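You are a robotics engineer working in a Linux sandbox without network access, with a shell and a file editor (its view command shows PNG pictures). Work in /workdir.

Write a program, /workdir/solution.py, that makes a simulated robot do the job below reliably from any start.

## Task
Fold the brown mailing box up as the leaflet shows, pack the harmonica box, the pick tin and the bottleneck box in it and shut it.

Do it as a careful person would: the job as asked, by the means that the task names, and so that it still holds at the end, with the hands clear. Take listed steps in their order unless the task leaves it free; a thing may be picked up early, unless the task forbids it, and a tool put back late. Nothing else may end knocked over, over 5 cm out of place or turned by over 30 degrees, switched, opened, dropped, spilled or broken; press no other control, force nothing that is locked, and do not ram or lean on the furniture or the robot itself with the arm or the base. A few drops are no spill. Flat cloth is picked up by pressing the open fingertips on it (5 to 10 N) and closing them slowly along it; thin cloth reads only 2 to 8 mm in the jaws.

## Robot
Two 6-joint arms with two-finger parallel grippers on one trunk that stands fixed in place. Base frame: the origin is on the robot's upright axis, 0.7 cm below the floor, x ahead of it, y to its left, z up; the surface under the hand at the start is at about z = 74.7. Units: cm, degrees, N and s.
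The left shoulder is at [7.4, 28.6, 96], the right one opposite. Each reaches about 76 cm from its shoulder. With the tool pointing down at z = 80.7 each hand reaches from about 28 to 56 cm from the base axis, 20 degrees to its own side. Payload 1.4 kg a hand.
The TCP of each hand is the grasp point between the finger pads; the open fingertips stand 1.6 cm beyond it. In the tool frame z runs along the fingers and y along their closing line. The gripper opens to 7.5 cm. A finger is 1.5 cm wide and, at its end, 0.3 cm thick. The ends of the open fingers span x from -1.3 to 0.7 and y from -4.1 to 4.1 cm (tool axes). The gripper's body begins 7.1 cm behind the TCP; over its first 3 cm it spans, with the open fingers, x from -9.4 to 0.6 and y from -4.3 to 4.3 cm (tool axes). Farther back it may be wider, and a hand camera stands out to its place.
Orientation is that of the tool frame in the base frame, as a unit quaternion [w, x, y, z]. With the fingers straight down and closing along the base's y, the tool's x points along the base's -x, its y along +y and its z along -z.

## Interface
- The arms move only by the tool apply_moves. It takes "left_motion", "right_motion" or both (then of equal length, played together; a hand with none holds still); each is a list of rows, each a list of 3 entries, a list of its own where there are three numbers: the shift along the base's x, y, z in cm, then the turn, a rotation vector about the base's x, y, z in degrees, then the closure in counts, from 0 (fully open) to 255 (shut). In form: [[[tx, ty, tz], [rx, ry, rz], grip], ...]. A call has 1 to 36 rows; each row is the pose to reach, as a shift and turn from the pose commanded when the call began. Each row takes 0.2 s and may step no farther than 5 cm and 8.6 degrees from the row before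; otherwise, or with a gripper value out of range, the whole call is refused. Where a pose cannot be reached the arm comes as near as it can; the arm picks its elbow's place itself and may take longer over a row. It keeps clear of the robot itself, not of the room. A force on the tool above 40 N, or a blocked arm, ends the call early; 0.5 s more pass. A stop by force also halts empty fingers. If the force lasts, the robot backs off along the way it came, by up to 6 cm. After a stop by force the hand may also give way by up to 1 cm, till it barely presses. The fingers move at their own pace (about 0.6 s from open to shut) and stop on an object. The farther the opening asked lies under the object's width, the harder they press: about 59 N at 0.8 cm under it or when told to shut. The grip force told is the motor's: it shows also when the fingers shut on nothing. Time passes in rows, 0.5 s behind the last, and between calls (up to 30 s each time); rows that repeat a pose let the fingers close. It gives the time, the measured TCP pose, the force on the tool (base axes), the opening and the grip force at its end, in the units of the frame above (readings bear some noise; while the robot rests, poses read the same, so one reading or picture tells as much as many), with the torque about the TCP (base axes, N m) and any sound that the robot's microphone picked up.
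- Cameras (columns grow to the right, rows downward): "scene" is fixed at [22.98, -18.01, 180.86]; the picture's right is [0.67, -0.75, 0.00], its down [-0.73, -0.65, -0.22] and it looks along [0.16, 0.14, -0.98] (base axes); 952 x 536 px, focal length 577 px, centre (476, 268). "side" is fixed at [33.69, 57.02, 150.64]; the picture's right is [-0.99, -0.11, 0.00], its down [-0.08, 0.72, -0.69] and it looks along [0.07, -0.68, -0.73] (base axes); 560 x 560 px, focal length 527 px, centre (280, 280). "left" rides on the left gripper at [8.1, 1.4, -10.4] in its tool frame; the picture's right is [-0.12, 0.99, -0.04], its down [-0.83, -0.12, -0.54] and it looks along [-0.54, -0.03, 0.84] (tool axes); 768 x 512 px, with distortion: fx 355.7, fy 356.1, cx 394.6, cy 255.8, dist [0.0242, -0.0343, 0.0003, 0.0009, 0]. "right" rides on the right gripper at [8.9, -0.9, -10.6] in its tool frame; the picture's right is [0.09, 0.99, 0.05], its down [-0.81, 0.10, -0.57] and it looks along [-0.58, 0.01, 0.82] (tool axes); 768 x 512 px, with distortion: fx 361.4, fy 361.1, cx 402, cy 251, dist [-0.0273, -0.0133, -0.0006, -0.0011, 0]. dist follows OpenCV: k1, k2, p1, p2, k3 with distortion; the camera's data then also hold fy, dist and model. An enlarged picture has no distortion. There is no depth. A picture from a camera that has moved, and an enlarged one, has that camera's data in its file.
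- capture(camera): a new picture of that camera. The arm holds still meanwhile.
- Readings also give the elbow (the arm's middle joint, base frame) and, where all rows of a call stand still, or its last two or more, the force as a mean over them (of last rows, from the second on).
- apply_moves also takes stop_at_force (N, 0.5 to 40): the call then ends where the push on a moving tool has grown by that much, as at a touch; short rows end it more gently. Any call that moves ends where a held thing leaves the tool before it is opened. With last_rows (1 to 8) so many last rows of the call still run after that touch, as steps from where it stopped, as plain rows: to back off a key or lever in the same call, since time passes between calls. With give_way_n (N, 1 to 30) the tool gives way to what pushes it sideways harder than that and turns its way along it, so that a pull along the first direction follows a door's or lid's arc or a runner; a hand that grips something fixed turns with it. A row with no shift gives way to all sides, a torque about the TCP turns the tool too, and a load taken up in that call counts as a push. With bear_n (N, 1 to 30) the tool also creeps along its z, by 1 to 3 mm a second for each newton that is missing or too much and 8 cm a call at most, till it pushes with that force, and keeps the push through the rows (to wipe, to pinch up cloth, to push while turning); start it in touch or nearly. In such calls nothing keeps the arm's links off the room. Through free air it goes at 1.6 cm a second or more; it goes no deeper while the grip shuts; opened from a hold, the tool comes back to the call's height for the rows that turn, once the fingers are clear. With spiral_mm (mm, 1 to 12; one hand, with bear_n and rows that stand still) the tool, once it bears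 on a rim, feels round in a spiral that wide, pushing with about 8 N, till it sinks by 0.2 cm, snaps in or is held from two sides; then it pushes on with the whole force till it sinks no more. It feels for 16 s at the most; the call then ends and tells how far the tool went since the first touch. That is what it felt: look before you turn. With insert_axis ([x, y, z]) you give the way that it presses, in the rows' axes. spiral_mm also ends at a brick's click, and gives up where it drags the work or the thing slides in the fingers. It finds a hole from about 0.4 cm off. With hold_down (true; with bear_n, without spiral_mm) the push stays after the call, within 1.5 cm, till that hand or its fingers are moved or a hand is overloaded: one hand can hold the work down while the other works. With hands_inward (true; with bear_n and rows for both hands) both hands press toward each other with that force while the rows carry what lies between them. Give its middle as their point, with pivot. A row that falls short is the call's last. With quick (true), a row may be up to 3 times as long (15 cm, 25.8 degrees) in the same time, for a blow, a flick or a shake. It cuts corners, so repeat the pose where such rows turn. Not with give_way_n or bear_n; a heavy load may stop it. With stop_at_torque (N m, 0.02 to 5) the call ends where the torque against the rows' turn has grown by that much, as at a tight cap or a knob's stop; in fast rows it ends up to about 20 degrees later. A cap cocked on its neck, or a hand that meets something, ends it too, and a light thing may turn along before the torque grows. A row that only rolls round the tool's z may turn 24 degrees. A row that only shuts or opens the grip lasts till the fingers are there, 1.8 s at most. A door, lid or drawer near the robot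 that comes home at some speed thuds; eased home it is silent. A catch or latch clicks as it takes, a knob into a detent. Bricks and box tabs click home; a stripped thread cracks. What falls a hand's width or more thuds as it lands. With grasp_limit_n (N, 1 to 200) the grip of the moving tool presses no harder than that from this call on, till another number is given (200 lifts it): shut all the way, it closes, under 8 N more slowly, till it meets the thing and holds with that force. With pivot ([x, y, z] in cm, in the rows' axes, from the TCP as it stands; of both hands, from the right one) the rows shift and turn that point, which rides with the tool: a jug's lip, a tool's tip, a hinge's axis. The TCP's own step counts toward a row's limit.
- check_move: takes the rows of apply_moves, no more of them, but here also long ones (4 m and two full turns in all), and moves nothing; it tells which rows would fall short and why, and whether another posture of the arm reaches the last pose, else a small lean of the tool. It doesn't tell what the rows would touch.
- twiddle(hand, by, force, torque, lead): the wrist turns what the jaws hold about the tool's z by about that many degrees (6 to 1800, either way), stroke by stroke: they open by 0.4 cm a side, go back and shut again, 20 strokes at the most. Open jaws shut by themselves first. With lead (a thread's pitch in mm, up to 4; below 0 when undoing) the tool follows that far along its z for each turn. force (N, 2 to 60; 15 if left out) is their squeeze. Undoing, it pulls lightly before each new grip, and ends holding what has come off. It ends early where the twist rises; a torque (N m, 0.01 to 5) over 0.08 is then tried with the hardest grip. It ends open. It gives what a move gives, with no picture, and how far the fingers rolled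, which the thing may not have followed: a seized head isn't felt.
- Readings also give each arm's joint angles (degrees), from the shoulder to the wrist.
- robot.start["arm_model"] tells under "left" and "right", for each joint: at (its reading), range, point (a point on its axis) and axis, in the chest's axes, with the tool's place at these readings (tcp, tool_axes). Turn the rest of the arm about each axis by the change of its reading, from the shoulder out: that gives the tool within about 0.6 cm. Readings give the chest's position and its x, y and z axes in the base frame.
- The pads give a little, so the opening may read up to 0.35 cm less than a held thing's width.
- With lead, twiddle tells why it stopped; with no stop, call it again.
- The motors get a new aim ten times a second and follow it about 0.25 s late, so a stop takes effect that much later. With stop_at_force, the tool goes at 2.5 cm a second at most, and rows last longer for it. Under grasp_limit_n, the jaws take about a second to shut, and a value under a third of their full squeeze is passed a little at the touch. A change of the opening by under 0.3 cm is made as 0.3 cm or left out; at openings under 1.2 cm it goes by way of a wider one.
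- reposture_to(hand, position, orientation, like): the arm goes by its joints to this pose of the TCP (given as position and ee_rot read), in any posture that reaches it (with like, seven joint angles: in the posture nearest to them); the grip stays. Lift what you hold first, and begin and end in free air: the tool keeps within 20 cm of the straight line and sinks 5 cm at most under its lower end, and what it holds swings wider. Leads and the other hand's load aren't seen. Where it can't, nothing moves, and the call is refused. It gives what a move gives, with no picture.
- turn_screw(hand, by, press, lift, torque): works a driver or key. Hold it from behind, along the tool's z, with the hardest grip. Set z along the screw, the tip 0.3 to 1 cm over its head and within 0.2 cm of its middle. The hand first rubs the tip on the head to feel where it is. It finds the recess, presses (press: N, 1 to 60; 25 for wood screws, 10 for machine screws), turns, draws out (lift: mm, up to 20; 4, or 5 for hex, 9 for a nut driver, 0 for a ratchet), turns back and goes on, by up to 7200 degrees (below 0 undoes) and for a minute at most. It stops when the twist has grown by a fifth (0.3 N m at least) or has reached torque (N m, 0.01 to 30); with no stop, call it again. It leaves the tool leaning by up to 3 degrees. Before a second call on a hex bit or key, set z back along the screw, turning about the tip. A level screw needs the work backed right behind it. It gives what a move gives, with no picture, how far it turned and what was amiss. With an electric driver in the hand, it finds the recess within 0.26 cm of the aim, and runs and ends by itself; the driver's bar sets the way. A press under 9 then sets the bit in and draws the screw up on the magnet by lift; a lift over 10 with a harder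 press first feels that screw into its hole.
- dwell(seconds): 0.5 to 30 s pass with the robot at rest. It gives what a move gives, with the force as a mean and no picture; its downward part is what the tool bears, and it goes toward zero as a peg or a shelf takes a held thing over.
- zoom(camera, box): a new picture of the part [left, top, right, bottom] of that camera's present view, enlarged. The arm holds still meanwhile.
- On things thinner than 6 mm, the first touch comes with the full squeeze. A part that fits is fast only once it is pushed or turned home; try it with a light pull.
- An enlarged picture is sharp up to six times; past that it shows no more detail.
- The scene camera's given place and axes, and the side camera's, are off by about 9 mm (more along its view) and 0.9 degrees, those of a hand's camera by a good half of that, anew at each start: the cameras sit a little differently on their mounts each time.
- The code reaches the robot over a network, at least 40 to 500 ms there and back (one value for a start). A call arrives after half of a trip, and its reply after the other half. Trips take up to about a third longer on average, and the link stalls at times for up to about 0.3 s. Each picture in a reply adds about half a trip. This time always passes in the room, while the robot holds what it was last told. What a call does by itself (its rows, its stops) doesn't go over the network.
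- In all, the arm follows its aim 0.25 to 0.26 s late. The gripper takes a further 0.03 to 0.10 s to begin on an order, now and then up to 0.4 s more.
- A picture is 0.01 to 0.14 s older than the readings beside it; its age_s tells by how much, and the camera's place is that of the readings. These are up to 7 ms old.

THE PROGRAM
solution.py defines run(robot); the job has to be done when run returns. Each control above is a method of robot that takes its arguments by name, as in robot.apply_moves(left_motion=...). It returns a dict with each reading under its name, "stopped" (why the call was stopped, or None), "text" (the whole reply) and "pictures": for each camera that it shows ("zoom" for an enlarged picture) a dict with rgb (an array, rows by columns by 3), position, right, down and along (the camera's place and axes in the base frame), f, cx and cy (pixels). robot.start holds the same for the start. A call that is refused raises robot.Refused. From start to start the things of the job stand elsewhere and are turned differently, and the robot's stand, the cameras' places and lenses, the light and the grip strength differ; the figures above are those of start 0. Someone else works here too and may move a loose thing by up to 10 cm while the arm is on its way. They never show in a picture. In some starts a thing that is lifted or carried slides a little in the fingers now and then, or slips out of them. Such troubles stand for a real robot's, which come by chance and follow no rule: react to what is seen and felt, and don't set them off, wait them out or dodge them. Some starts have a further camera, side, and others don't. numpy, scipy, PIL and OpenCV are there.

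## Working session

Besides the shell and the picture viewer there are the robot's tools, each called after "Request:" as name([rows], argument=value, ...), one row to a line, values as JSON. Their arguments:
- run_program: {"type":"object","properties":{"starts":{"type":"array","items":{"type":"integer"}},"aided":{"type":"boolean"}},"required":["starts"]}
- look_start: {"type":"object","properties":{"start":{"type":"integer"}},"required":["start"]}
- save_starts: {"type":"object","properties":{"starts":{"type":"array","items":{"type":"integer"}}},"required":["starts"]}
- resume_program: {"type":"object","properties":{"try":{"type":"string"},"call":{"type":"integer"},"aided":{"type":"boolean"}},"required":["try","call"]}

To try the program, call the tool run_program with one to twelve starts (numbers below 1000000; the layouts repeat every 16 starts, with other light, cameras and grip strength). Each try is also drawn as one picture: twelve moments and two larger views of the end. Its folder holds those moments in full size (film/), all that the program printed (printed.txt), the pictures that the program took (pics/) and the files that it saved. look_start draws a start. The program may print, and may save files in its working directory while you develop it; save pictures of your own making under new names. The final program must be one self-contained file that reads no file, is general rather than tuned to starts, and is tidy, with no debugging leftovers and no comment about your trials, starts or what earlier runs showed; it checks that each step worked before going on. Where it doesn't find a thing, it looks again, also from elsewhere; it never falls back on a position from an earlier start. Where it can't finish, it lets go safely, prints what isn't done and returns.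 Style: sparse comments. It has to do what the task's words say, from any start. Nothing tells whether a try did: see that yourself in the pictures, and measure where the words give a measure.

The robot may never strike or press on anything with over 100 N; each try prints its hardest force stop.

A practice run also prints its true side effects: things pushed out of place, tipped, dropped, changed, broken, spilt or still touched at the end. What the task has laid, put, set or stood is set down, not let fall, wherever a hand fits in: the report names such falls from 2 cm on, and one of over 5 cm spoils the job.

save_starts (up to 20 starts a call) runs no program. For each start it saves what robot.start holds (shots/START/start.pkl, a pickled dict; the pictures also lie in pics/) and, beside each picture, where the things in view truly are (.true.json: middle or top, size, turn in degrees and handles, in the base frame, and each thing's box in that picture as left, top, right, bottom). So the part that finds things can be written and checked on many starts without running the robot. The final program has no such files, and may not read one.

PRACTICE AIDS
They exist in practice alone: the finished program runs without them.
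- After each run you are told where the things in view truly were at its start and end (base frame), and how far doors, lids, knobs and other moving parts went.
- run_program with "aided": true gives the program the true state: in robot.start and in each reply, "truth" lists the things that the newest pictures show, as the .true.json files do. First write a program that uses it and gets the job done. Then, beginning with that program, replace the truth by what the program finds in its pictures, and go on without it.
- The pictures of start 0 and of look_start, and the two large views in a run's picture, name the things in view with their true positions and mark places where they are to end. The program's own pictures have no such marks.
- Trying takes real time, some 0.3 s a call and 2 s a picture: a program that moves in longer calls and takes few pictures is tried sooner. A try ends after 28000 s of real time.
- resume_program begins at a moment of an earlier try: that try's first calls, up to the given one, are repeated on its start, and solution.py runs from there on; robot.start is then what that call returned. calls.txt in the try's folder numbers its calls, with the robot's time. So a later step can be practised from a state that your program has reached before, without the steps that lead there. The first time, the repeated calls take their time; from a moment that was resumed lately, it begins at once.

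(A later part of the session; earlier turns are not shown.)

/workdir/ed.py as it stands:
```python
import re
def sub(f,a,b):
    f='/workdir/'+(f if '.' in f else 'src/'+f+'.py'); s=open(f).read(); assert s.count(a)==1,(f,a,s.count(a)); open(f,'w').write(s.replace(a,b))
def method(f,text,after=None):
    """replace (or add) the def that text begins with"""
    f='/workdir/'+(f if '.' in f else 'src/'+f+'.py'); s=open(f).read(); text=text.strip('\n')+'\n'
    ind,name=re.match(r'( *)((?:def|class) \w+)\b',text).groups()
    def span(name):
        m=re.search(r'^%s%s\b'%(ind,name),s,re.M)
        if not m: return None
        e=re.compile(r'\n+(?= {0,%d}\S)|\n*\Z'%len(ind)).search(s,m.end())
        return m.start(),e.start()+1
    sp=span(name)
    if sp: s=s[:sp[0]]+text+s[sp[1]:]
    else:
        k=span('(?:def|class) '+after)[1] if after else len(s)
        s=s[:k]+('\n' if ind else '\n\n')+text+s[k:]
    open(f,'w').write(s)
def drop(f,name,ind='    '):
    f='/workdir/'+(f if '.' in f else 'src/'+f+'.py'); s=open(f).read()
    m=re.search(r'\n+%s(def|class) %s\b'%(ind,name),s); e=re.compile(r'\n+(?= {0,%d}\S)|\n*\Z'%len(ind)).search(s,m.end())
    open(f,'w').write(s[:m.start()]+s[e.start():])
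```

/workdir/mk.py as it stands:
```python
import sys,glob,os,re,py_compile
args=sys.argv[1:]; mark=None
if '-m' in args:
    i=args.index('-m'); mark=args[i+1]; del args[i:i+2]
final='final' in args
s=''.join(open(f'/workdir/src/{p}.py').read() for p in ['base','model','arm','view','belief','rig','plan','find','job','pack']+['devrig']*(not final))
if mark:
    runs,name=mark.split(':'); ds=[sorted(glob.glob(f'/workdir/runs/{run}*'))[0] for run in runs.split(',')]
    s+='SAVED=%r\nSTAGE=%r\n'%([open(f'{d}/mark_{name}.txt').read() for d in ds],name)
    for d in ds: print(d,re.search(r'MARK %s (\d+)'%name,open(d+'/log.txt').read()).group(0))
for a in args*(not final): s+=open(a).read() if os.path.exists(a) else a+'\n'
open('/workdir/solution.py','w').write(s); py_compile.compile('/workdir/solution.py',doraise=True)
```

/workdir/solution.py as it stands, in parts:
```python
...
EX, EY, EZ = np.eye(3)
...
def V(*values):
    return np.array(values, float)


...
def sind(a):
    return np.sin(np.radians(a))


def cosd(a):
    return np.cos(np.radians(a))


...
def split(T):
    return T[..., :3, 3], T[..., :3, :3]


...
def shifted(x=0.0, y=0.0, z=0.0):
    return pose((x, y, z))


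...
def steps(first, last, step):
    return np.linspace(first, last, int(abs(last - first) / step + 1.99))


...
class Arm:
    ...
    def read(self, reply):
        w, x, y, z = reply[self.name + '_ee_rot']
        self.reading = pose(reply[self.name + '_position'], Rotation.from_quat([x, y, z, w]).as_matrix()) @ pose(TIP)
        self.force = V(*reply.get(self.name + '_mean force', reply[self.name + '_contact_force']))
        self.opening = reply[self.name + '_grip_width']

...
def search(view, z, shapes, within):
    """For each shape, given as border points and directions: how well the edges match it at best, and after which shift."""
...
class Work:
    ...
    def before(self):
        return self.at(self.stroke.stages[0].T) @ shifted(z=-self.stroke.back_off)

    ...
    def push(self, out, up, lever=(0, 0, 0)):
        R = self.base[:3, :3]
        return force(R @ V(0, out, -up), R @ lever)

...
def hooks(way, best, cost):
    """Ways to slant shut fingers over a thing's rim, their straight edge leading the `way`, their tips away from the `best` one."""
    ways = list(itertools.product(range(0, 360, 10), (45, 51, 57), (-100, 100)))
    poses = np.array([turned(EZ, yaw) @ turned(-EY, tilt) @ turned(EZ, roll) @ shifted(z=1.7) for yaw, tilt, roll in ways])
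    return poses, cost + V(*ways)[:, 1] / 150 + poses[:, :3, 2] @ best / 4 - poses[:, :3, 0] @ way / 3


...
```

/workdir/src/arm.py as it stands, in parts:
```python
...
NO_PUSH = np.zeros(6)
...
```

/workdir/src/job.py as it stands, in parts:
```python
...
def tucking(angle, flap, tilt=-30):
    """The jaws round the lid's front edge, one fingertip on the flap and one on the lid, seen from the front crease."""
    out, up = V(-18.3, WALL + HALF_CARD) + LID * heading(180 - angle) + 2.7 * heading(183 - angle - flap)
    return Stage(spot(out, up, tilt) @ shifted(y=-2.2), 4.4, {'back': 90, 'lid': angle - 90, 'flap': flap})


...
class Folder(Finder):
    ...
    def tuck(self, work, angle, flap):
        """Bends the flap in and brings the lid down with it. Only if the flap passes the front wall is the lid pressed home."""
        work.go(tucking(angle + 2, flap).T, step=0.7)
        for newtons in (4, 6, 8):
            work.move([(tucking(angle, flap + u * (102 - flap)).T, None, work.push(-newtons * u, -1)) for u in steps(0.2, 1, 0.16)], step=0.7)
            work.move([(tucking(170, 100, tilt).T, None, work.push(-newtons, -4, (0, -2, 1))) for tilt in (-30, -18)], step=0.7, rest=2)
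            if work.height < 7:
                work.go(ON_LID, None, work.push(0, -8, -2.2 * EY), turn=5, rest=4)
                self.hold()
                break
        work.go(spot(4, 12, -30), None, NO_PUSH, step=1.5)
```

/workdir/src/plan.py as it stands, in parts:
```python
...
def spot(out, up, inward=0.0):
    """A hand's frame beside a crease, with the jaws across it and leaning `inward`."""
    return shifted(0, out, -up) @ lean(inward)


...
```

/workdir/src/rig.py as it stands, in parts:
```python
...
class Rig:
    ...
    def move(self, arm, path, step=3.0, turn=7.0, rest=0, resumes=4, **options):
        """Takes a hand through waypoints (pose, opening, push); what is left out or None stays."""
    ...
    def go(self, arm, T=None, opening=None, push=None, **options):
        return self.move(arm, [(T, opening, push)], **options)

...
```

```bash
cd /workdir && for d in runs/088_start21 runs/088_start23 ; do grep ' tuck:' $d/long.txt | sed 's/ tuck: //'; echo; done | cut -c1-150; grep -h "MARK pack_all" runs/095_start92/log.txt runs/095_start85/log.txt runs/095_start93/log.txt runs/088_start21/log.txt runs/088_start23/log.txt runs/093_start72/log.txt; diff <(sed -n '/def tuck(/,/^$/p' runs/088_start21/solution.py) <(sed -n '/def tuck(/,/^$/p' src/job.py); ls runs | tail -5
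```

```text
[547]ERR(-0.5 -0.5 +0.2 -2) L=71 FL=57 | L[-0.1 6.4 5.5] F[2 0 -0] w7.4 | R[0.0 -7.6 10.6] F[-0 -0 2] w4.4
[548]ERR(-0.7 -0.9 +0.2 -2) B=86 L=76 FL=86 | L[-0.1 6.4 5.4] F[3 1 1] w7.4 | R[-0.1 -5.7 9.9] F[-1 -5 2] w4.4
[549]ERR(-0.9 -1.4 +0.2 -2) L=79 FL=88 | L[-0.1 6.8 5.1] F[2 0 1] w7.4 | R[0.0 -5.5 7.7] F[-3 -8 8] w4.4
[550]ERR(-0.9 -1.5 +0.2 -2) FL=55 | L[-0.2 6.8 5.1] F[1 0 2] w7.5 | R[0.6 -3.8 11.0] F[-4 -4 2] w4.4
[551]ERR(-0.9 -1.5 +0.2 -2) B=90 L=86 FL=42 | L[-0.2 6.8 5.1] F[2 -0 1] w7.4 | R[0.5 -3.7 7.1] F[-2 -3 2] w4.4
[552]box 38.3 -1.5 -11 ERR(-0.6 -0.4 +0.2 -2) FL=27 | L[-0.2 6.8 5.1] F[2 0 1] w7.4 | R[0.7 -4.9 5.9] F[-2 -1 7] w4.4
[554]box 36.6 -5.1 -13 ERR(+1.1 +3.2 +0.2 -0) B=84 L=67 FL=45 | L[-0.2 6.8 5.1] F[1 0 1] w7.4 | R[0.1 -13.1 12.1] F[4 3 -0] w4.4
[579]ERR(-1.1 -0.8 +0.2 -1) L=74 FL=58 | L[-0.1 6.4 5.9] F[-3 1 0] w7.4 | R[0.1 -7.2 10.5] F[-0 -0 2] w4.5
[580]ERR(-1.2 -0.9 +0.2 -1) FL=94 | L[-0.0 6.4 5.9] F[-1 2 0] w7.5 | R[-0.1 -5.4 9.9] F[-4 -4 2] w4.5
[581]ERR(-1.2 -1.1 +0.2 -1) B=87 L=86 FL=91 | L[-0.0 6.5 5.9] F[-1 1 1] w7.4 | R[-0.0 -5.7 6.1] F[-2 -4 1] w4.4
[582]ERR(-1.2 -1.1 +0.2 -1) BE-=91 BE+=91 B=89 L=93 FL=87 | L[-0.0 6.5 5.9] F[-2 1 1] w7.4 | R[0.1 -6.2 5.1] F[-2 -1 4] w4.4
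[584]ERR(-1.2 -1.0 +0.2 -1)  | L[-0.0 6.5 5.9] F[-1 0 2] w7.4 | R[0.1 -13.2 12.1] F[3 2 -2] w4.4

[516]ERR(-0.7 -0.4 +0.2 +0) L=67 FL=58 | L[-0.1 -7.6 11.0] F[1 -1 2] w4.4 | R[0.4 6.6 5.2] F[-1 -1 1] w7.4
[517]ERR(-0.7 +0.1 +0.2 +0) B=86 L=74 FL=90 | L[0.0 -5.3 10.1] F[-4 -0 1] w4.5 | R[0.5 6.6 5.1] F[-0 -0 1] w7.4
[518]ERR(-0.7 +0.3 +0.2 +0) L=80 | L[-0.0 -5.3 7.7] F[4 -5 7] w4.4 | R[0.4 6.8 5.0] F[-0 -0 0] w7.4
[519]ERR(-0.6 +0.3 +0.2 +0) L=76 FL=86 | L[-0.1 -5.0 10.2] F[1 -5 -0] w4.5 | R[0.4 6.8 5.0] F[1 1 1] w7.4
[520]ERR(-0.6 +0.6 +0.2 +0) L=85 FL=92 | L[-0.1 -5.0 6.4] F[2 -4 1] w4.5 | R[0.5 7.0 4.9] F[-1 1 1] w7.4
[521]ERR(-0.6 +0.6 +0.2 +0) L=94 FL=86 | L[-0.1 -5.5 5.1] F[4 -0 4] w4.4 | R[0.5 7.0 4.9] F[-0 0 1] w7.4
[523]box 40.4 7.5 -179 ERR(-0.2 -2.9 +0.2 -1)  | L[-0.1 -13.3 11.8] F[1 0 -1] w4.4 | R[0.5 7.0 4.9] F[-1 1 1] w7.4

MARK pack_all 486 t=944
MARK pack_all 538 t=963
MARK pack_all 550 t=1085
MARK pack_all 520 t=844
MARK pack_all 501 t=979
MARK pack_all 448 t=796
12d11
< 
095_start91
095_start92
095_start93
095_start94
095_start95
```

```bash
cd /workdir && cat > tmp/e.py <<'E'
from ed import *
sub('job',"for newtons in (4, 6, 8):\n            work.move([(tucking(angle, flap + u","for newtons in (5.3, 6.5, 8):\n            work.move([(tucking(angle, flap + u")
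sub('job',"""                break
        work.go(spot(4, 12, -30), None, NO_PUSH, step=1.5)""","""                break
            angle, flap = 165, 85
        work.move([(None, None, NO_PUSH), (spot(4, 12, -30),)], step=1.5)""")
E
./py tmp/e.py; python3 mk.py -m 095_start92,095_start85,095_start93,088_start21,088_start23,093_start72:pack_all
```

```text
/workdir/runs/095_start92 MARK pack_all 486
/workdir/runs/095_start85 MARK pack_all 538
/workdir/runs/095_start93 MARK pack_all 550
/workdir/runs/088_start21 MARK pack_all 520
/workdir/runs/088_start23 MARK pack_all 501
/workdir/runs/093_start72 MARK pack_all 448
```

Request:
resume_program(try="095_start92", call=486, aided=true)

```text
start 92: the program ran to its end; ended at 1017 s after 35 calls; force stops 0; side effects: none; picture: runs/096_start92/film.png
truly, at the start (base frame, cm): brown mailing box middle [48.3, 5.5, 73.2], turned 9.0 degrees; harmonica box middle [74.6, -37.8, 75.2], turned 9.0 degrees; brown mailing box inside top [48.3, 5.7, 73.3], turned 9.0 degrees; pick tin middle [71.1, -30.6, 75.1], turned 124.0 degrees; bottleneck box middle [70.8, -21.1, 75.6], turned 47.0 degrees; brown mailing box left side middle [37.2, 3.7, 73.2], turned to 0.0 degrees (shut 90.0, open 0.0); brown mailing box left back ear middle [35.3, 15.2, 73.2], turned to 0.0 degrees (shut 90.0, open 0.0); brown mailing box left front ear middle [39.1, -7.9, 73.2], turned to -0.0 degrees (shut 90.0, open 0.0); brown mailing box inner wall middle [51.1, -11.7, 73.2], turned to -0.0 degrees (shut 90.0, open 0.0); brown mailing box wall top middle [50.6, -8.9, 73.2], turned to -0.0 degrees (shut 90.0, open 0.0); brown mailing box left lid wing middle [34.5, 26.8, 73.2], turned to 0.0 degrees (shut 90.0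, open 0.0); teal band t-shirt middle [38.6, -56.1, 76.2], its own corners (two of the hem, then the upper outer ends) [[30.7, -55.9, 73.2], [38.0, -55.7, 73.2], [42.7, -66.4, 73.1], [33.8, -48.0, 73.1]], the middle of its top edge [46.8, -59.1, 73.5], 20% lying open; brown mailing box front wall middle [50.2, -6.1, 73.2], turned to -0.0 degrees (shut 90.0, open 0.0); brown mailing box back wall middle [46.4, 17.1, 73.2], turned to -0.0 degrees (shut 90.0, open 0.0); brown mailing box lid middle [44.6, 28.1, 73.2], turned to 0.0 degrees (shut 90.0, open 0.0); brown mailing box right front ear middle [61.2, -4.3, 73.2], turned to -0.0 degrees (shut 90.0, open 0.0)
truly, at the end (base frame, cm): brown mailing box middle [40.0, -4.8, 73.2], turned 0.0 degrees; harmonica box middle [40.1, -9.0, 74.5], turned 2.0 degrees; brown mailing box inside top [40.0, -4.6, 73.3], turned 0.0 degrees; pick tin middle [36.3, -2.6, 74.4], turned 124.0 degrees; bottleneck box middle [43.2, -2.5, 74.9], turned 0.0 degrees; teal band t-shirt middle [38.6, -56.1, 76.2], its own corners (two of the hem, then the upper outer ends) [[30.7, -55.9, 73.2], [38.0, -55.7, 73.2], [42.7, -66.4, 73.1], [33.8, -48.0, 73.1]], the middle of its top edge [46.8, -59.1, 73.5], 20% lying open
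truly, parts that move: brown mailing box left side turns from 90 (shut) to 0 (open) degrees: 0 at the start, 0 to 140.3 on the way, 89.6 at the end; brown mailing box left back ear turns from 90 (shut) to 0 (open) degrees: 0 at the start, -11.9 to 151.7 on the way, 89.8 at the end; brown mailing box left front ear turns from 90 (shut) to 0 (open) degrees: -0 at the start, -12 to 130.9 on the way, 89.6 at the end; brown mailing box inner wall turns from 90 (shut) to 0 (open) degrees: -0 at the start, -0 to 108.9 on the way, 98.9 at the end; brown mailing box wall top turns from 90 (shut) to 0 (open) degrees: -0 at the start, -0 to 97.6 on the way, 80.2 at the end; brown mailing box left lid wing turns from 90 (shut) to 0 (open) degrees: 0 at the start, 0 to 155.4 on the way, 92 at the end; brown mailing box front wall turns from 90 (shut) to 0 (open) degrees: -0 at the start, -0 to 93.4 on the way, 89.5 at the end; brown mailing box back wall turns from 90 (shut) to 0 (open) degrees: -0 at the start, -2.4 to 90.5 on the way, 87.7 at the end
```

Request:
resume_program(try="088_start21", call=520, aided=true)

```text
start 21: the program ran to its end; ended at 931 s after 49 calls; force stops 0; side effects: none; picture: runs/097_start21/film.png
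truly, at the start (base frame, cm): brown mailing box middle [45.9, 26.3, 73.3], turned 28.0 degrees; harmonica box middle [64.6, 2.1, 75.2], turned 137.0 degrees; brown mailing box inside top [45.8, 26.5, 73.5], turned 28.0 degrees; pick tin middle [61.9, -6.6, 75.1], turned -110.0 degrees; bottleneck box middle [54.8, -8.4, 75.6], turned 73.0 degrees; teal band t-shirt middle [44.8, -39.0, 76.3], its own corners (two of the hem, then the upper outer ends) [[37.0, -40.1, 73.3], [44.1, -38.6, 73.3], [50.6, -48.4, 73.3], [38.7, -31.8, 73.3]], the middle of its top edge [53.4, -40.5, 73.7], 20% lying open; brown mailing box left side middle [36.0, 21.0, 73.3], turned to 0.0 degrees (shut 90.0, open 0.0); brown mailing box left back ear middle [30.5, 31.3, 73.3], turned to 0.0 degrees (shut 90.0, open 0.0); brown mailing box left front ear middle [41.5, 10.7, 73.3], turned to -0.0 degrees (shut 90.0, open 0.0); brown mailing box back wall middle [40.3, 36.7, 73.3], turned to -0.0 degrees (shut 90.0, open 0.0); brown mailing box front wall middle [51.4, 16.0, 73.3], turned to -0.0 degrees (shut 90.0, open 0.0); brown mailing box wall top middle [52.7, 13.4, 73.3], turned to -0.0 degrees (shut 90.0, open 0.0); brown mailing box left lid wing middle [25.9, 42.0, 73.3], turned to 0.0 degrees (shut 90.0, open 0.0); brown mailing box inner wall middle [54.1, 10.9, 73.3], turned to -0.0 degrees (shut 90.0, open 0.0); brown mailing box right side middle [55.7, 31.6, 73.3], turned to 0.0 degrees (shut 90.0, open 0.0); brown mailing box lid middle [35.0, 46.5, 73.3], turned to 0.0 degrees (shut 90.0, open 0.0)
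truly, at the end (base frame, cm): brown mailing box middle [38.6, -0.4, 73.3], turned -11.0 degrees; harmonica box middle [39.2, 4.0, 74.6], turned 169.0 degrees; brown mailing box inside top [38.7, -0.3, 73.5], turned -11.0 degrees; pick tin middle [42.2, -3.2, 74.5], turned -62.0 degrees; bottleneck box middle [34.8, -2.6, 75.0], turned 79.0 degrees; teal band t-shirt middle [44.8, -39.0, 76.3], its own corners (two of the hem, then the upper outer ends) [[37.0, -40.1, 73.3], [44.1, -38.6, 73.3], [50.6, -48.4, 73.3], [38.7, -31.8, 73.3]], the middle of its top edge [53.4, -40.5, 73.7], 20% lying open
truly, parts that move: brown mailing box left side turns from 90 (shut) to 0 (open) degrees: 0 at the start, 0 to 139.8 on the way, 89.6 at the end; brown mailing box left back ear turns from 90 (shut) to 0 (open) degrees: 0 at the start, -10.8 to 151.4 on the way, 90 at the end; brown mailing box left front ear turns from 90 (shut) to 0 (open) degrees: -0 at the start, -10.9 to 130.2 on the way, 89.6 at the end; brown mailing box back wall turns from 90 (shut) to 0 (open) degrees: -0 at the start, -2.3 to 90.5 on the way, 87.7 at the end; brown mailing box front wall turns from 90 (shut) to 0 (open) degrees: -0 at the start, -0 to 93.5 on the way, 89.5 at the end; brown mailing box wall top turns from 90 (shut) to 0 (open) degrees: -0 at the start, -0 to 97.5 on the way, 79.9 at the end; brown mailing box left lid wing turns from 90 (shut) to 0 (open) degrees: 0 at the start, 0 to 150.5 on the way, 89.3 at the end; brown mailing box inner wall turns from 90 (shut) to 0 (open) degrees: -0 at the start, -0 to 109.5 on the way, 99.2 at the end
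```

Request:
resume_program(try="093_start72", call=448, aided=true)

```text
start 72: the program ran to its end; ended at 873 s after 33 calls; force stops 0; side effects: none; picture: runs/098_start72/film.png
truly, at the start (base frame, cm): brown mailing box middle [30.0, 8.8, 73.8], turned 169.0 degrees; harmonica box middle [55.1, -11.5, 75.9], turned -164.0 degrees; brown mailing box inside top [30.0, 8.6, 73.9], turned 169.0 degrees; pick tin middle [58.2, -19.2, 75.6], turned -130.0 degrees; bottleneck box middle [56.3, -27.4, 76.2], turned 127.0 degrees; brown mailing box front wall middle [32.2, 20.3, 73.8], turned to -0.0 degrees (shut 90.0, open 0.0); brown mailing box wall top middle [32.8, 23.2, 73.8], turned to -0.0 degrees (shut 90.0, open 0.0); brown mailing box left side middle [41.0, 6.7, 73.8], turned to 0.0 degrees (shut 90.0, open 0.0); brown mailing box right side middle [19.0, 10.9, 73.8], turned to 0.0 degrees (shut 90.0, open 0.0); brown mailing box left front ear middle [43.2, 18.2, 73.8], turned to -0.0 degrees (shut 90.0, open 0.0); brown mailing box left lid wing middle [35.6, -16.0, 73.8], turned to 0.0 degrees (shut 90.0, open 0.0); brown mailing box inner wall middle [33.3, 26.0, 73.8], turned to 0.0 degrees (shut 90.0, open 0.0); brown mailing box right front ear middle [21.2, 22.5, 73.8], turned to -0.0 degrees (shut 90.0, open 0.0); brown mailing box lid middle [25.7, -13.7, 73.8], turned to 0.0 degrees (shut 90.0, open 0.0); brown mailing box back wall middle [27.8, -2.7, 73.8], turned to -0.0 degrees (shut 90.0, open 0.0); brown mailing box lid flap middle [23.6, -24.2, 73.8], turned to 0.0 degrees (shut 90.0, open 0.0)
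truly, at the end (base frame, cm): brown mailing box middle [40.9, 3.0, 73.8], turned 164.0 degrees; harmonica box middle [39.5, -1.3, 75.2], turned 165.0 degrees; brown mailing box inside top [40.9, 2.8, 73.9], turned 164.0 degrees; pick tin middle [37.6, 6.1, 75.0], turned 125.0 degrees; bottleneck box middle [44.2, 4.4, 75.5], turned -166.0 degrees; teal band t-shirt middle [27.1, -55.1, 76.8], its own corners (two of the hem, then the upper outer ends) [[19.2, -55.4, 73.8], [26.4, -54.7, 73.8], [31.8, -65.1, 73.8], [21.8, -47.3, 73.8]], the middle of its top edge [35.4, -57.5, 74.1], 20% lying open; folded teal t-shirt middle [53.7, -55.6, 76.6]; folded teal t-shirt middle [53.0, -55.2, 74.6]
truly, parts that move: brown mailing box front wall turns from 90 (shut) to 0 (open) degrees: -0 at the start, -0 to 93.5 on the way, 89.5 at the end; brown mailing box wall top turns from 90 (shut) to 0 (open) degrees: -0 at the start, -0 to 97.6 on the way, 80 at the end; brown mailing box left side turns from 90 (shut) to 0 (open) degrees: 0 at the start, 0 to 141.9 on the way, 89.6 at the end; brown mailing box right side turns from 90 (shut) to 0 (open) degrees: 0 at the start, 0 to 140.6 on the way, 89.6 at the end; brown mailing box left front ear turns from 90 (shut) to 0 (open) degrees: -0 at the start, -15.7 to 131.2 on the way, 89.6 at the end; brown mailing box left lid wing turns from 90 (shut) to 0 (open) degrees: 0 at the start, 0 to 162.9 on the way, 96.3 at the end; brown mailing box inner wall turns from 90 (shut) to 0 (open) degrees: 0 at the start, 0 to 109 on the way, 99.1 at the end; brown mailing box right front ear turns from 90 (shut) to 0 (open) degrees: -0 at the start, -12.6 to 131.4 on the way, 89.6 at the end
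```

```bash
cd /workdir; for d in $(ls -d runs/* | tail -3); do echo $d; grep ' tuck:' $d/long.txt | sed 's/ tuck: //'; tail -2 $d/log.txt; done | cut -c1-150
```

```text
runs/096_start92
[504]L=68 FL=61 | L[0.2 6.3 5.8] F[1 0 2] w7.4 | R[-0.1 -7.5 11.0] F[-2 -0 2] w4.4
[505]B=85 L=72 FL=100 | L[0.3 6.4 5.6] F[1 1 1] w7.4 | R[-0.2 -5.1 10.3] F[-3 -5 1] w4.4
[506]B=87 L=86 FL=91 | L[0.1 6.7 5.4] F[0 1 2] w7.4 | R[-0.2 -5.4 6.2] F[-4 -5 2] w4.4
[507]L=94 FL=86 | L[0.1 6.7 5.4] F[-0 0 2] w7.4 | R[0.0 -5.7 5.1] F[-2 -0 5] w4.4
[509] | L[0.1 6.7 5.4] F[1 0 1] w7.4 | R[0.1 -13.3 11.7] F[-1 -0 -1] w4.4
[517] shut: B=88 L=94 FL=85
MARK shut_lid 518 t=1011
runs/097_start21
[552]ERR(-0.6 -0.5 +0.2 -1) L=71 | L[-0.0 6.3 5.5] F[1 0 0] w7.4 | R[0.0 -7.4 10.6] F[-1 1 1] w4.4
[553]ERR(-0.8 -1.0 +0.2 -2) B=86 L=76 FL=93 | L[-0.0 6.5 5.4] F[2 2 1] w7.4 | R[-0.1 -5.4 10.0] F[-1 -6 0] w4.5
[554]ERR(-1.0 -1.5 +0.2 -3) L=84 | L[-0.4 6.9 4.9] F[1 1 0] w7.4 | R[0.1 -5.3 6.4] F[-1 -4 2] w4.4
[555]ERR(-1.0 -1.5 +0.2 -3) BE-=92 BE+=92 B=90 L=92 FL=88 | L[-0.4 6.9 4.9] F[1 0 0] w7.4 | R[0.3 -5.8 5.1] F[-1 -0 3] w4.4
[557]ERR(-1.0 -1.5 +0.2 -3) BE-=90 BE+=90 B=88 L=94 | L[-0.4 6.9 4.9] F[-0 0 1] w7.4 | R[-0.0 -13.1 12.1] F[-1 1 1] w4.4
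[565] shut: ERR(-0.6 -0.9 +0.2 -1) B=88 L=94 FL=85
MARK shut_lid 566 t=926
runs/098_start72
[465]ERR(-1.8 +0.6 +0.4 +1) L=66 FL=61 | L[-0.2 -7.7 11.0] F[-0 -1 2] w4.5 | R[-0.2 6.2 5.9] F[-1 1 2] w7.4
[466]ERR(-1.8 +0.6 +0.4 +1) B=85 L=69 FL=105 | L[-0.1 -4.6 10.3] F[-3 -3 0] w4.5 | R[-0.2 6.5 5.7] F[-1 1 2] w7.4
[467]ERR(-1.5 +1.0 +0.4 +1) B=87 L=86 FL=95 | L[0.2 -5.1 6.0] F[4 -4 1] w4.5 | R[0.0 6.8 5.2] F[-0 2 2] w7.4
[468]ERR(-1.4 +1.0 +0.4 +1) L=94 FL=86 | L[0.3 -5.8 5.1] F[2 1 4] w4.4 | R[0.0 6.8 5.2] F[-1 0 2] w7.4
[470]ERR(-1.4 +1.0 +0.4 +1)  | L[0.1 -13.2 12.5] F[2 1 -0] w4.4 | R[0.0 6.8 5.2] F[-0 1 2] w7.4
[477] shut: ERR(-1.6 +0.5 +0.4 +1) B=88 L=94 W-=96(109) FL=85
MARK shut_lid 478 t=868
```

```bash
cd /workdir && python3 mk.py final && wc solution.py && cat > lint.py <<'E'
import ast,re,collections
s=open('/workdir/solution.py').read(); t=ast.parse(s)
use=collections.Counter()
for n in ast.walk(t):
    if isinstance(n,ast.Name) and isinstance(n.ctx,ast.Load): use[n.id]+=1
    if isinstance(n,ast.Attribute) and isinstance(n.ctx,ast.Load): use[n.attr]+=1
for n in ast.walk(t):
    names=[]
    if isinstance(n,(ast.FunctionDef,ast.ClassDef)): names=[n.name]
    if isinstance(n,(ast.Import,ast.ImportFrom)): names=[(a.asname or a.name) for a in n.names]
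    if isinstance(n,ast.Name) and isinstance(n.ctx,ast.Store): names=[n.id]
    if isinstance(n,ast.Attribute) and isinstance(n.ctx,ast.Store): names=[n.attr]
    for k in names:
        if not use[k] and k not in('_','run','__init__'): print('unused',k,n.lineno)
for f in ast.walk(t):
    if isinstance(f,ast.FunctionDef):
        loads={n.id for n in ast.walk(f) if isinstance(n,ast.Name) and isinstance(n.ctx,ast.Load)}
        for k in {a.arg for a in f.args.args}|{n.id for n in ast.walk(f) if isinstance(n,ast.Name) and isinstance(n.ctx,ast.Store)}:
            if k not in loads and k not in('_','self'): print('unused local',f.name,k)
print('longest',sorted((len(l) for l in s.split('\n')))[-8:], sum(len(l)>140 for l in s.split('\n')))
print([l for l in s.split('\n') if re.search(r'open\(|environ|truth|pickle|print\(',l)])
print([l.strip() for l in s.split('\n') if '#' in l and '----' not in l])
E
python3 lint.py
```

```text
  2227  13577 110264 solution.py
longest [141, 142, 144, 144, 145, 148, 150, 164] 8
["        print('Not done: %s (%s).' % (', '.join(name for name, _ in todo), trouble))"]
['# Blank frame: origin under the middle of the floor, x across, y toward the lid, z up.', "# A hand's place is always that of the middle between its fingertips.", '# A cut is darker than the face beside it, unless it looks up; then either of its borders may show.']
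```

```bash
cd /workdir && ls runs | tail -3 && awk 'length>138 {print FILENAME": "FNR": "$0}' src/{base,model,arm,view,belief,rig,plan,find,job,pack}.py
```

```text
096_start92
097_start21
098_start72
src/rig.py: 104:                 self.call('reposture_to', hand=arm.name, position=p.tolist(), orientation=np.roll(Rotation.from_matrix(R).as_quat(), 1).tolist())
src/plan.py: 214:             vias = np.concatenate([seeds + (k > 0) * scatter * rng.normal(size=seeds.shape) * V(1, 0.5, 0.5, 1, 1, 2) for k in range(count)])
src/plan.py: 215:             knots = np.array([[q[0], *pair, q[1]] for pair in np.clip(vias, [-140, -60, 48, -77, -75, -108], [140, 100, 160, 77, 75, 108])])
src/find.py: 178:         views = [self.view(camera, *((box.at(0, 6, 2), max(60, 44 + 1.6 * within)) if camera in self.fixed else ())) for camera in cameras]
src/job.py: 19:     return PANELS[name].reach, grips(steps(-span, span, 2), np.linspace(-tilt, tilt, 5), lambda x, t: abs(x - best) / (20 if best else 50) + 8 * abs(t) / tilt ** 2)
src/job.py: 31:     bite = np.interp(angle, [50, 100, 125], [2, 5.5, 8.6]) if angle < 125 else length + np.interp(angle, [150, 157], [5, 5.8]) / cosd(angle)
src/job.py: 173:         work.move([(None, reach + 2.2 - 2.4 * u, pinning(2.5 * u, inward * u)) for u in steps(0.2, 1, 0.16)], rest=1, grasp_limit_n=squeeze)
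src/job.py: 176:         work.move([(here @ rolled(a, width), reach - 1, pinning(width / 2, inward * (1 - a / 34), a)) for a in 34 * steps(0, 1, 0.07) ** 1.5], rest=3)
src/job.py: 190:         path = [(spot(np.interp(w, [0, 2.8, 5], [0.5, 2.4, 1.7]), np.interp(w, [0, 3], [1.6, 0])), w * (w > 1.2)) for w in steps(edge, 0, 0.45)]
src/job.py: 504:             work.move([(tucking(angle, flap + u * (102 - flap)).T, None, work.push(-newtons * u, -1)) for u in steps(0.2, 1, 0.16)], step=0.7)
src/pack.py: 17:     return (np.array([lying(x, 0, cosd(tilt) - 1.4 - abs(tilt) / 150 - abs(side) / 200, yaw) @ shifted(-sind(tilt)) @ lean(side) @ turned(-EY, tilt)
src/pack.py: 150:                 yield stroke(V(length / 4, -width / 2, 0) * np.sign(way) - 1.5 * way - height * EZ, 7 * way, hooks(way, best, abs(swerve) / 80))
```

```bash
cd /workdir && python3 mk.py final && cp solution.py tmp/before.py && cat > tmp/e.py <<'E'
from ed import *
def brk(f,a,b,n): sub(f,a+' '+b,a+'\n'+' '*n+b)
brk('rig',"position=p.tolist(),","orientation=np.roll",26)
brk('plan',"V(1, 0.5, 0.5, 1, 1, 2)","for k in range(count)])",35)
brk('plan',"[[q[0], *pair, q[1]]","for pair in",30)
brk('find',"within)) if camera in self.fixed else ()))","for camera in cameras]",17)
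brk('job',"np.linspace(-tilt, tilt, 5),","lambda x, t: abs(x - best)",37)
sub('job',"bite = np.interp(angle, [50, 100, 125], [2, 5.5, 8.6]) if angle < 125 else length + np.interp(angle, [150, 157], [5, 5.8]) / cosd(angle)",
 "bite = (np.interp(angle, [50, 100, 125], [2, 5.5, 8.6]) if angle < 125\n            else length + np.interp(angle, [150, 157], [5, 5.8]) / cosd(angle))")
brk('job',"for u in steps(0.2, 1, 0.16)],","rest=1, grasp_limit_n=squeeze)",18)
brk('job',"inward * (1 - a / 34), a))","for a in 34",19)
brk('job',"w * (w > 1.2))","for w in steps(edge",16)
brk('job',"work.push(-newtons * u, -1))","for u in steps",23)
brk('pack',"abs(side) / 200, yaw)","@ shifted(-sind(tilt))",22)
brk('pack',"- 1.5 * way - height * EZ, 7 * way,","hooks(way",29)
E
./py tmp/e.py && python3 mk.py final && python3 -c "
import ast
print('same code:',ast.dump(ast.parse(open('tmp/before.py').read()))==ast.dump(ast.parse(open('solution.py').read())))" && python3 lint.py | head -3 && rm -rf old/src_099 && cp -r src old/src_099 && cp solution.py old/final_099.py
```

```text
same code: True
longest [134, 134, 136, 136, 137, 137, 138, 138] 0
["        print('Not done: %s (%s).' % (', '.join(name for name, _ in todo), trouble))"]
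['# Blank frame: origin under the middle of the floor, x across, y toward the lid, z up.', "# A hand's place is always that of the middle between its fingertips.", '# A cut is darker than the face beside it, unless it looks up; then either of its borders may show.']
```

Request:
run_program(starts=[1600,1617,1634,1651,1668,1685,1702,1720,1738,1756,1773,1790])

```text
start 1600: the program ran to its end; ended at 1235 s after 578 calls; force stops 0; side effects: none; picture: runs/099_start1600/film.png
truly, at the start (base frame, cm): brown mailing box middle [34.9, 9.4, 74.8], turned 156.0 degrees; harmonica box middle [46.2, -37.3, 76.8], turned 163.0 degrees; brown mailing box inside top [34.8, 9.3, 75.0], turned 156.0 degrees; pick tin middle [47.4, -28.8, 76.6], turned -151.0 degrees; bottleneck box middle [53.7, -25.1, 77.2], turned 112.0 degrees; teal band t-shirt middle [22.8, -57.7, 77.9], its own corners (two of the hem, then the upper outer ends) [[14.9, -57.2, 74.8], [22.2, -57.3, 74.8], [26.5, -68.1, 74.8], [18.3, -49.4, 74.8]], the middle of its top edge [30.8, -61.0, 75.2], 20% lying open; brown mailing box back wall middle [30.0, -1.2, 74.8], turned to -0.0 degrees (shut 90.0, open 0.0); brown mailing box right side middle [24.7, 14.1, 74.8], turned to 0.0 degrees (shut 90.0, open 0.0); brown mailing box right back ear middle [19.8, 3.4, 74.8], turned to 0.0 degrees (shut 90.0, open 0.0); brown mailing box left side middle [45.1, 4.8, 74.8], turned to 0.0 degrees (shut 90.0, open 0.0); brown mailing box front wall middle [39.7, 20.1, 74.8], turned to -0.0 degrees (shut 90.0, open 0.0); brown mailing box left back ear middle [40.2, -5.8, 74.8], turned to 0.0 degrees (shut 90.0, open 0.0); brown mailing box right front ear middle [29.5, 24.8,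 74.8], turned to -0.0 degrees (shut 90.0, open 0.0); brown mailing box wall top middle [40.9, 22.8, 74.8], turned to -0.0 degrees (shut 90.0, open 0.0); brown mailing box left front ear middle [49.9, 15.5, 74.8], turned to -0.0 degrees (shut 90.0, open 0.0); brown mailing box inner wall middle [42.1, 25.3, 74.8], turned to 0.0 degrees (shut 90.0, open 0.0)
truly, at the end (base frame, cm): brown mailing box middle [42.2, 7.6, 74.8], turned 179.0 degrees; harmonica box middle [42.1, 3.4, 76.2], turned 180.0 degrees; brown mailing box inside top [42.2, 7.4, 75.0], turned 179.0 degrees; pick tin middle [38.2, 10.0, 76.0], turned 118.0 degrees; bottleneck box middle [45.2, 9.9, 76.6], turned 89.0 degrees; teal band t-shirt middle [22.8, -57.7, 77.9], its own corners (two of the hem, then the upper outer ends) [[14.9, -57.2, 74.8], [22.2, -57.3, 74.8], [26.5, -68.1, 74.8], [18.3, -49.4, 74.8]], the middle of its top edge [30.8, -61.0, 75.2], 20% lying open; folded teal t-shirt middle [52.1, -64.8, 77.6]; folded teal t-shirt middle [51.8, -64.0, 75.7]
truly, parts that move: brown mailing box back wall turns from 90 (shut) to 0 (open) degrees: -0 at the start, -2.4 to 90.5 on the way, 87.7 at the end; brown mailing box right side turns from 90 (shut) to 0 (open) degrees: 0 at the start, 0 to 137 on the way, 89.6 at the end; brown mailing box right back ear turns from 90 (shut) to 0 (open) degrees: 0 at the start, -5 to 150 on the way, 89.7 at the end; brown mailing box left side turns from 90 (shut) to 0 (open) degrees: 0 at the start, 0 to 141.4 on the way, 89.6 at the end; brown mailing box front wall turns from 90 (shut) to 0 (open) degrees: -0 at the start, -0 to 93.8 on the way, 89.4 at the end; brown mailing box left back ear turns from 90 (shut) to 0 (open) degrees: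 0 at the start, -14.1 to 151.4 on the way, 89.6 at the end; brown mailing box right front ear turns from 90 (shut) to 0 (open) degrees: -0 at the start, -5 to 131.4 on the way, 89.6 at the end; brown mailing box wall top turns from 90 (shut) to 0 (open) degrees: -0 at the start, -0 to 98.3 on the way, 87.8 at the end

start 1617: the program ran to its end; ended at 1261 s after 651 calls; force stops 0; side effects: none; picture: runs/099_start1617/film.png
truly, at the start (base frame, cm): brown mailing box middle [27.0, 15.4, 73.3], turned 173.0 degrees; harmonica box middle [60.0, 7.0, 75.3], turned 164.0 degrees; brown mailing box inside top [27.0, 15.2, 73.5], turned 173.0 degrees; pick tin middle [57.8, -3.5, 75.2], turned -91.0 degrees; bottleneck box middle [52.2, -9.2, 75.6], turned 9.0 degrees; brown mailing box left lid wing middle [34.2, -9.0, 73.3], turned to 0.0 degrees (shut 90.0, open 0.0); brown mailing box left side middle [38.2, 13.9, 73.3], turned to 0.0 degrees (shut 90.0, open 0.0); brown mailing box left front ear middle [39.6, 25.6, 73.3], turned to -0.0 degrees (shut 90.0, open 0.0); brown mailing box lid middle [24.1, -7.4, 73.3], turned to 0.0 degrees (shut 90.0, open 0.0); brown mailing box front wall middle [28.5, 27.0, 73.3], turned to -0.0 degrees (shut 90.0, open 0.0); brown mailing box wall top middle [28.9, 29.9, 73.3], turned to -0.0 degrees (shut 90.0, open 0.0); brown mailing box lid flap middle [22.8, -18.0, 73.3], turned to 0.0 degrees (shut 90.0, open 0.0); brown mailing box left back ear middle [36.7, 2.4, 73.3], turned to 0.0 degrees (shut 90.0, open 0.0); brown mailing box inner wall middle [29.2, 32.7, 73.3], turned to 0.0 degrees (shut 90.0, open 0.0); brown mailing box back wall middle [25.6, 3.7, 73.3], turned to -0.0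 degrees (shut 90.0, open 0.0); brown mailing box right lid wing middle [14.0, -6.4, 73.3], turned to 0.0 degrees (shut 90.0, open 0.0)
truly, at the end (base frame, cm): brown mailing box middle [40.8, 6.1, 73.3], turned 168.0 degrees; harmonica box middle [39.6, 2.3, 74.7], turned 167.0 degrees; brown mailing box inside top [40.7, 5.9, 73.5], turned 168.0 degrees; pick tin middle [37.2, 9.6, 74.6], turned -72.0 degrees; bottleneck box middle [44.1, 7.8, 75.0], turned 47.0 degrees; teal band t-shirt middle [32.2, -49.0, 76.3], its own corners (two of the hem, then the upper outer ends) [[24.4, -50.4, 73.3], [31.4, -48.8, 73.3], [38.2, -58.3, 73.3], [25.8, -42.1, 73.3]], the middle of its top edge [40.7, -50.3, 73.7], 20% lying open
truly, parts that move: brown mailing box left lid wing turns from 90 (shut) to 0 (open) degrees: 0 at the start, 0 to 159.3 on the way, 93.9 at the end; brown mailing box left side turns from 90 (shut) to 0 (open) degrees: 0 at the start, 0 to 146.1 on the way, 89.6 at the end; brown mailing box left front ear turns from 90 (shut) to 0 (open) degrees: -0 at the start, -27.6 to 131.3 on the way, 89.6 at the end; brown mailing box lid turns from 90 (shut) to 0 (open) degrees: 0 at the start, -3.4 to 94.5 on the way, 94.5 at the end; brown mailing box front wall turns from 90 (shut) to 0 (open) degrees: -0 at the start, -0 to 93.1 on the way, 89.5 at the end; brown mailing box wall top turns from 90 (shut) to 0 (open) degrees: -0 at the start, -0 to 97.2 on the way, 81.2 at the end; brown mailing box lid flap turns from 90 (shut) to 0 (open) degrees: 0 at the start, 0 to 106.2 on the way, 85.3 at the end; brown mailing box left back ear turns from 90 (shut) to 0 (open) degrees: 0 at the start, -27.6 to 152.2 on the way, 89.8 at the end

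start 1634: the program ran to its end; ended at 1117 s after 568 calls; force stops 0; side effects: none; picture: runs/099_start1634/film.png
truly, at the start (base frame, cm): brown mailing box middle [32.9, 20.6, 74.8], turned -165.0 degrees; harmonica box middle [59.7, 8.8, 76.8], turned 21.0 degrees; brown mailing box inside top [33.0, 20.4, 74.9], turned -165.0 degrees; pick tin middle [63.7, 0.7, 76.5], turned 126.0 degrees; bottleneck box middle [61.3, -7.8, 77.0], turned -57.0 degrees; brown mailing box right lid wing middle [29.0, -4.5, 74.8], turned to 0.0 degrees (shut 90.0, open 0.0); brown mailing box lid flap middle [41.5, -12.0, 74.8], turned to 0.0 degrees (shut 90.0, open 0.0); brown mailing box front wall middle [30.0, 31.9, 74.8], turned to -0.0 degrees (shut 90.0, open 0.0); brown mailing box lid middle [38.7, -1.6, 74.8], turned to 0.0 degrees (shut 90.0, open 0.0); brown mailing box left side middle [43.8, 23.4, 74.8], turned to 0.0 degrees (shut 90.0, open 0.0); brown mailing box right side middle [22.1, 17.8, 74.8], turned to 0.0 degrees (shut 90.0, open 0.0); brown mailing box wall top middle [29.2, 34.7, 74.8], turned to -0.0 degrees (shut 90.0, open 0.0); brown mailing box back wall middle [35.9, 9.3, 74.8], turned to -0.0 degrees (shut 90.0, open 0.0); brown mailing box left front ear middle [40.8, 34.8, 74.8], turned to -0.0 degrees (shut 90.0, open 0.0); brown mailing box right front ear middle [19.1, 29.1, 74.8], turned to -0.0 degrees (shut 90.0, open 0.0); brown mailing box inner wall middle [28.5, 37.5, 74.8], turned to 0.0 degrees (shut 90.0, open 0.0)
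truly, at the end (base frame, cm): brown mailing box middle [41.6, 4.7, 74.8], turned 169.0 degrees; harmonica box middle [41.1, 0.7, 76.3], turned -11.0 degrees; brown mailing box inside top [41.6, 4.5, 74.9], turned 169.0 degrees; pick tin middle [38.7, 7.5, 76.0], turned 85.0 degrees; bottleneck box middle [44.9, 6.7, 76.5], turned 48.0 degrees; teal band t-shirt middle [38.9, -41.6, 77.8], its own corners (two of the hem, then the upper outer ends) [[31.1, -43.0, 74.8], [38.1, -41.3, 74.8], [44.9, -50.8, 74.7], [32.5, -34.6, 74.7]], the middle of its top edge [47.4, -42.8, 75.1], 20% lying open
truly, parts that move: brown mailing box right lid wing turns from 90 (shut) to 0 (open) degrees: 0 at the start, 0 to 149.5 on the way, 88.8 at the end; brown mailing box lid flap turns from 90 (shut) to 0 (open) degrees: 0 at the start, 0 to 106 on the way, 85.3 at the end; brown mailing box front wall turns from 90 (shut) to 0 (open) degrees: -0 at the start, -0 to 93.5 on the way, 89.5 at the end; brown mailing box lid turns from 90 (shut) to 0 (open) degrees: 0 at the start, -1 to 94.5 on the way, 94.5 at the end; brown mailing box left side turns from 90 (shut) to 0 (open) degrees: 0 at the start, 0 to 140.9 on the way, 89.6 at the end; brown mailing box right side turns from 90 (shut) to 0 (open) degrees: 0 at the start, 0 to 139.3 on the way, 89.6 at the end; brown mailing box wall top turns from 90 (shut) to 0 (open) degrees: -0 at the start, -0 to 97.4 on the way, 80 at the end; brown mailing box back wall turns from 90 (shut) to 0 (open) degrees: -0 at the start, -2.5 to 90.5 on the way, 87.7 at the end

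start 1651: the program ran to its end; ended at 1133 s after 475 calls; force stops 0; side effects: none; picture: runs/099_start1651/film.png
truly, at the start (base frame, cm): brown mailing box middle [27.4, 21.3, 73.4], turned -179.0 degrees; harmonica box middle [50.4, -8.1, 75.3], turned 7.0 degrees; brown mailing box inside top [27.4, 21.1, 73.6], turned -179.0 degrees; pick tin middle [50.8, 0.4, 75.4], turned 170.0 degrees; bottleneck box middle [52.4, 7.9, 75.6], turned 130.0 degrees; teal band t-shirt middle [27.7, -44.7, 76.4], its own corners (two of the hem, then the upper outer ends) [[19.8, -45.3, 73.4], [27.0, -44.3, 73.4], [32.8, -54.4, 73.4], [22.0, -37.1, 73.4]], the middle of its top edge [36.1, -46.7, 73.8], 20% lying open; brown mailing box left side middle [38.6, 21.4, 73.4], turned to 0.0 degrees (shut 90.0, open 0.0); brown mailing box front wall middle [27.2, 33.0, 73.4], turned to -0.0 degrees (shut 90.0, open 0.0); brown mailing box left front ear middle [38.4, 33.2, 73.4], turned to -0.0 degrees (shut 90.0, open 0.0); brown mailing box wall top middle [27.2, 35.9, 73.4], turned to -0.0 degrees (shut 90.0, open 0.0); brown mailing box back wall middle [27.5, 9.5, 73.4], turned to -0.0 degrees (shut 90.0, open 0.0); brown mailing box left back ear middle [38.7, 9.7, 73.4], turned to 0.0 degrees (shut 90.0, open 0.0); brown mailing box right side middle [16.1, 21.1, 73.4], turned to 0.0 degrees (shut 90.0, open 0.0); brown mailing box inner wall middle [27.1, 38.7, 73.4], turned to 0.0 degrees (shut 90.0, open 0.0); brown mailing box right front ear middle [16.0, 32.9, 73.4], turned to -0.0 degrees (shut 90.0, open 0.0); brown mailing box right back ear middle [16.3, 9.5, 73.4], turned to 0.0 degrees (shut 90.0, open 0.0)
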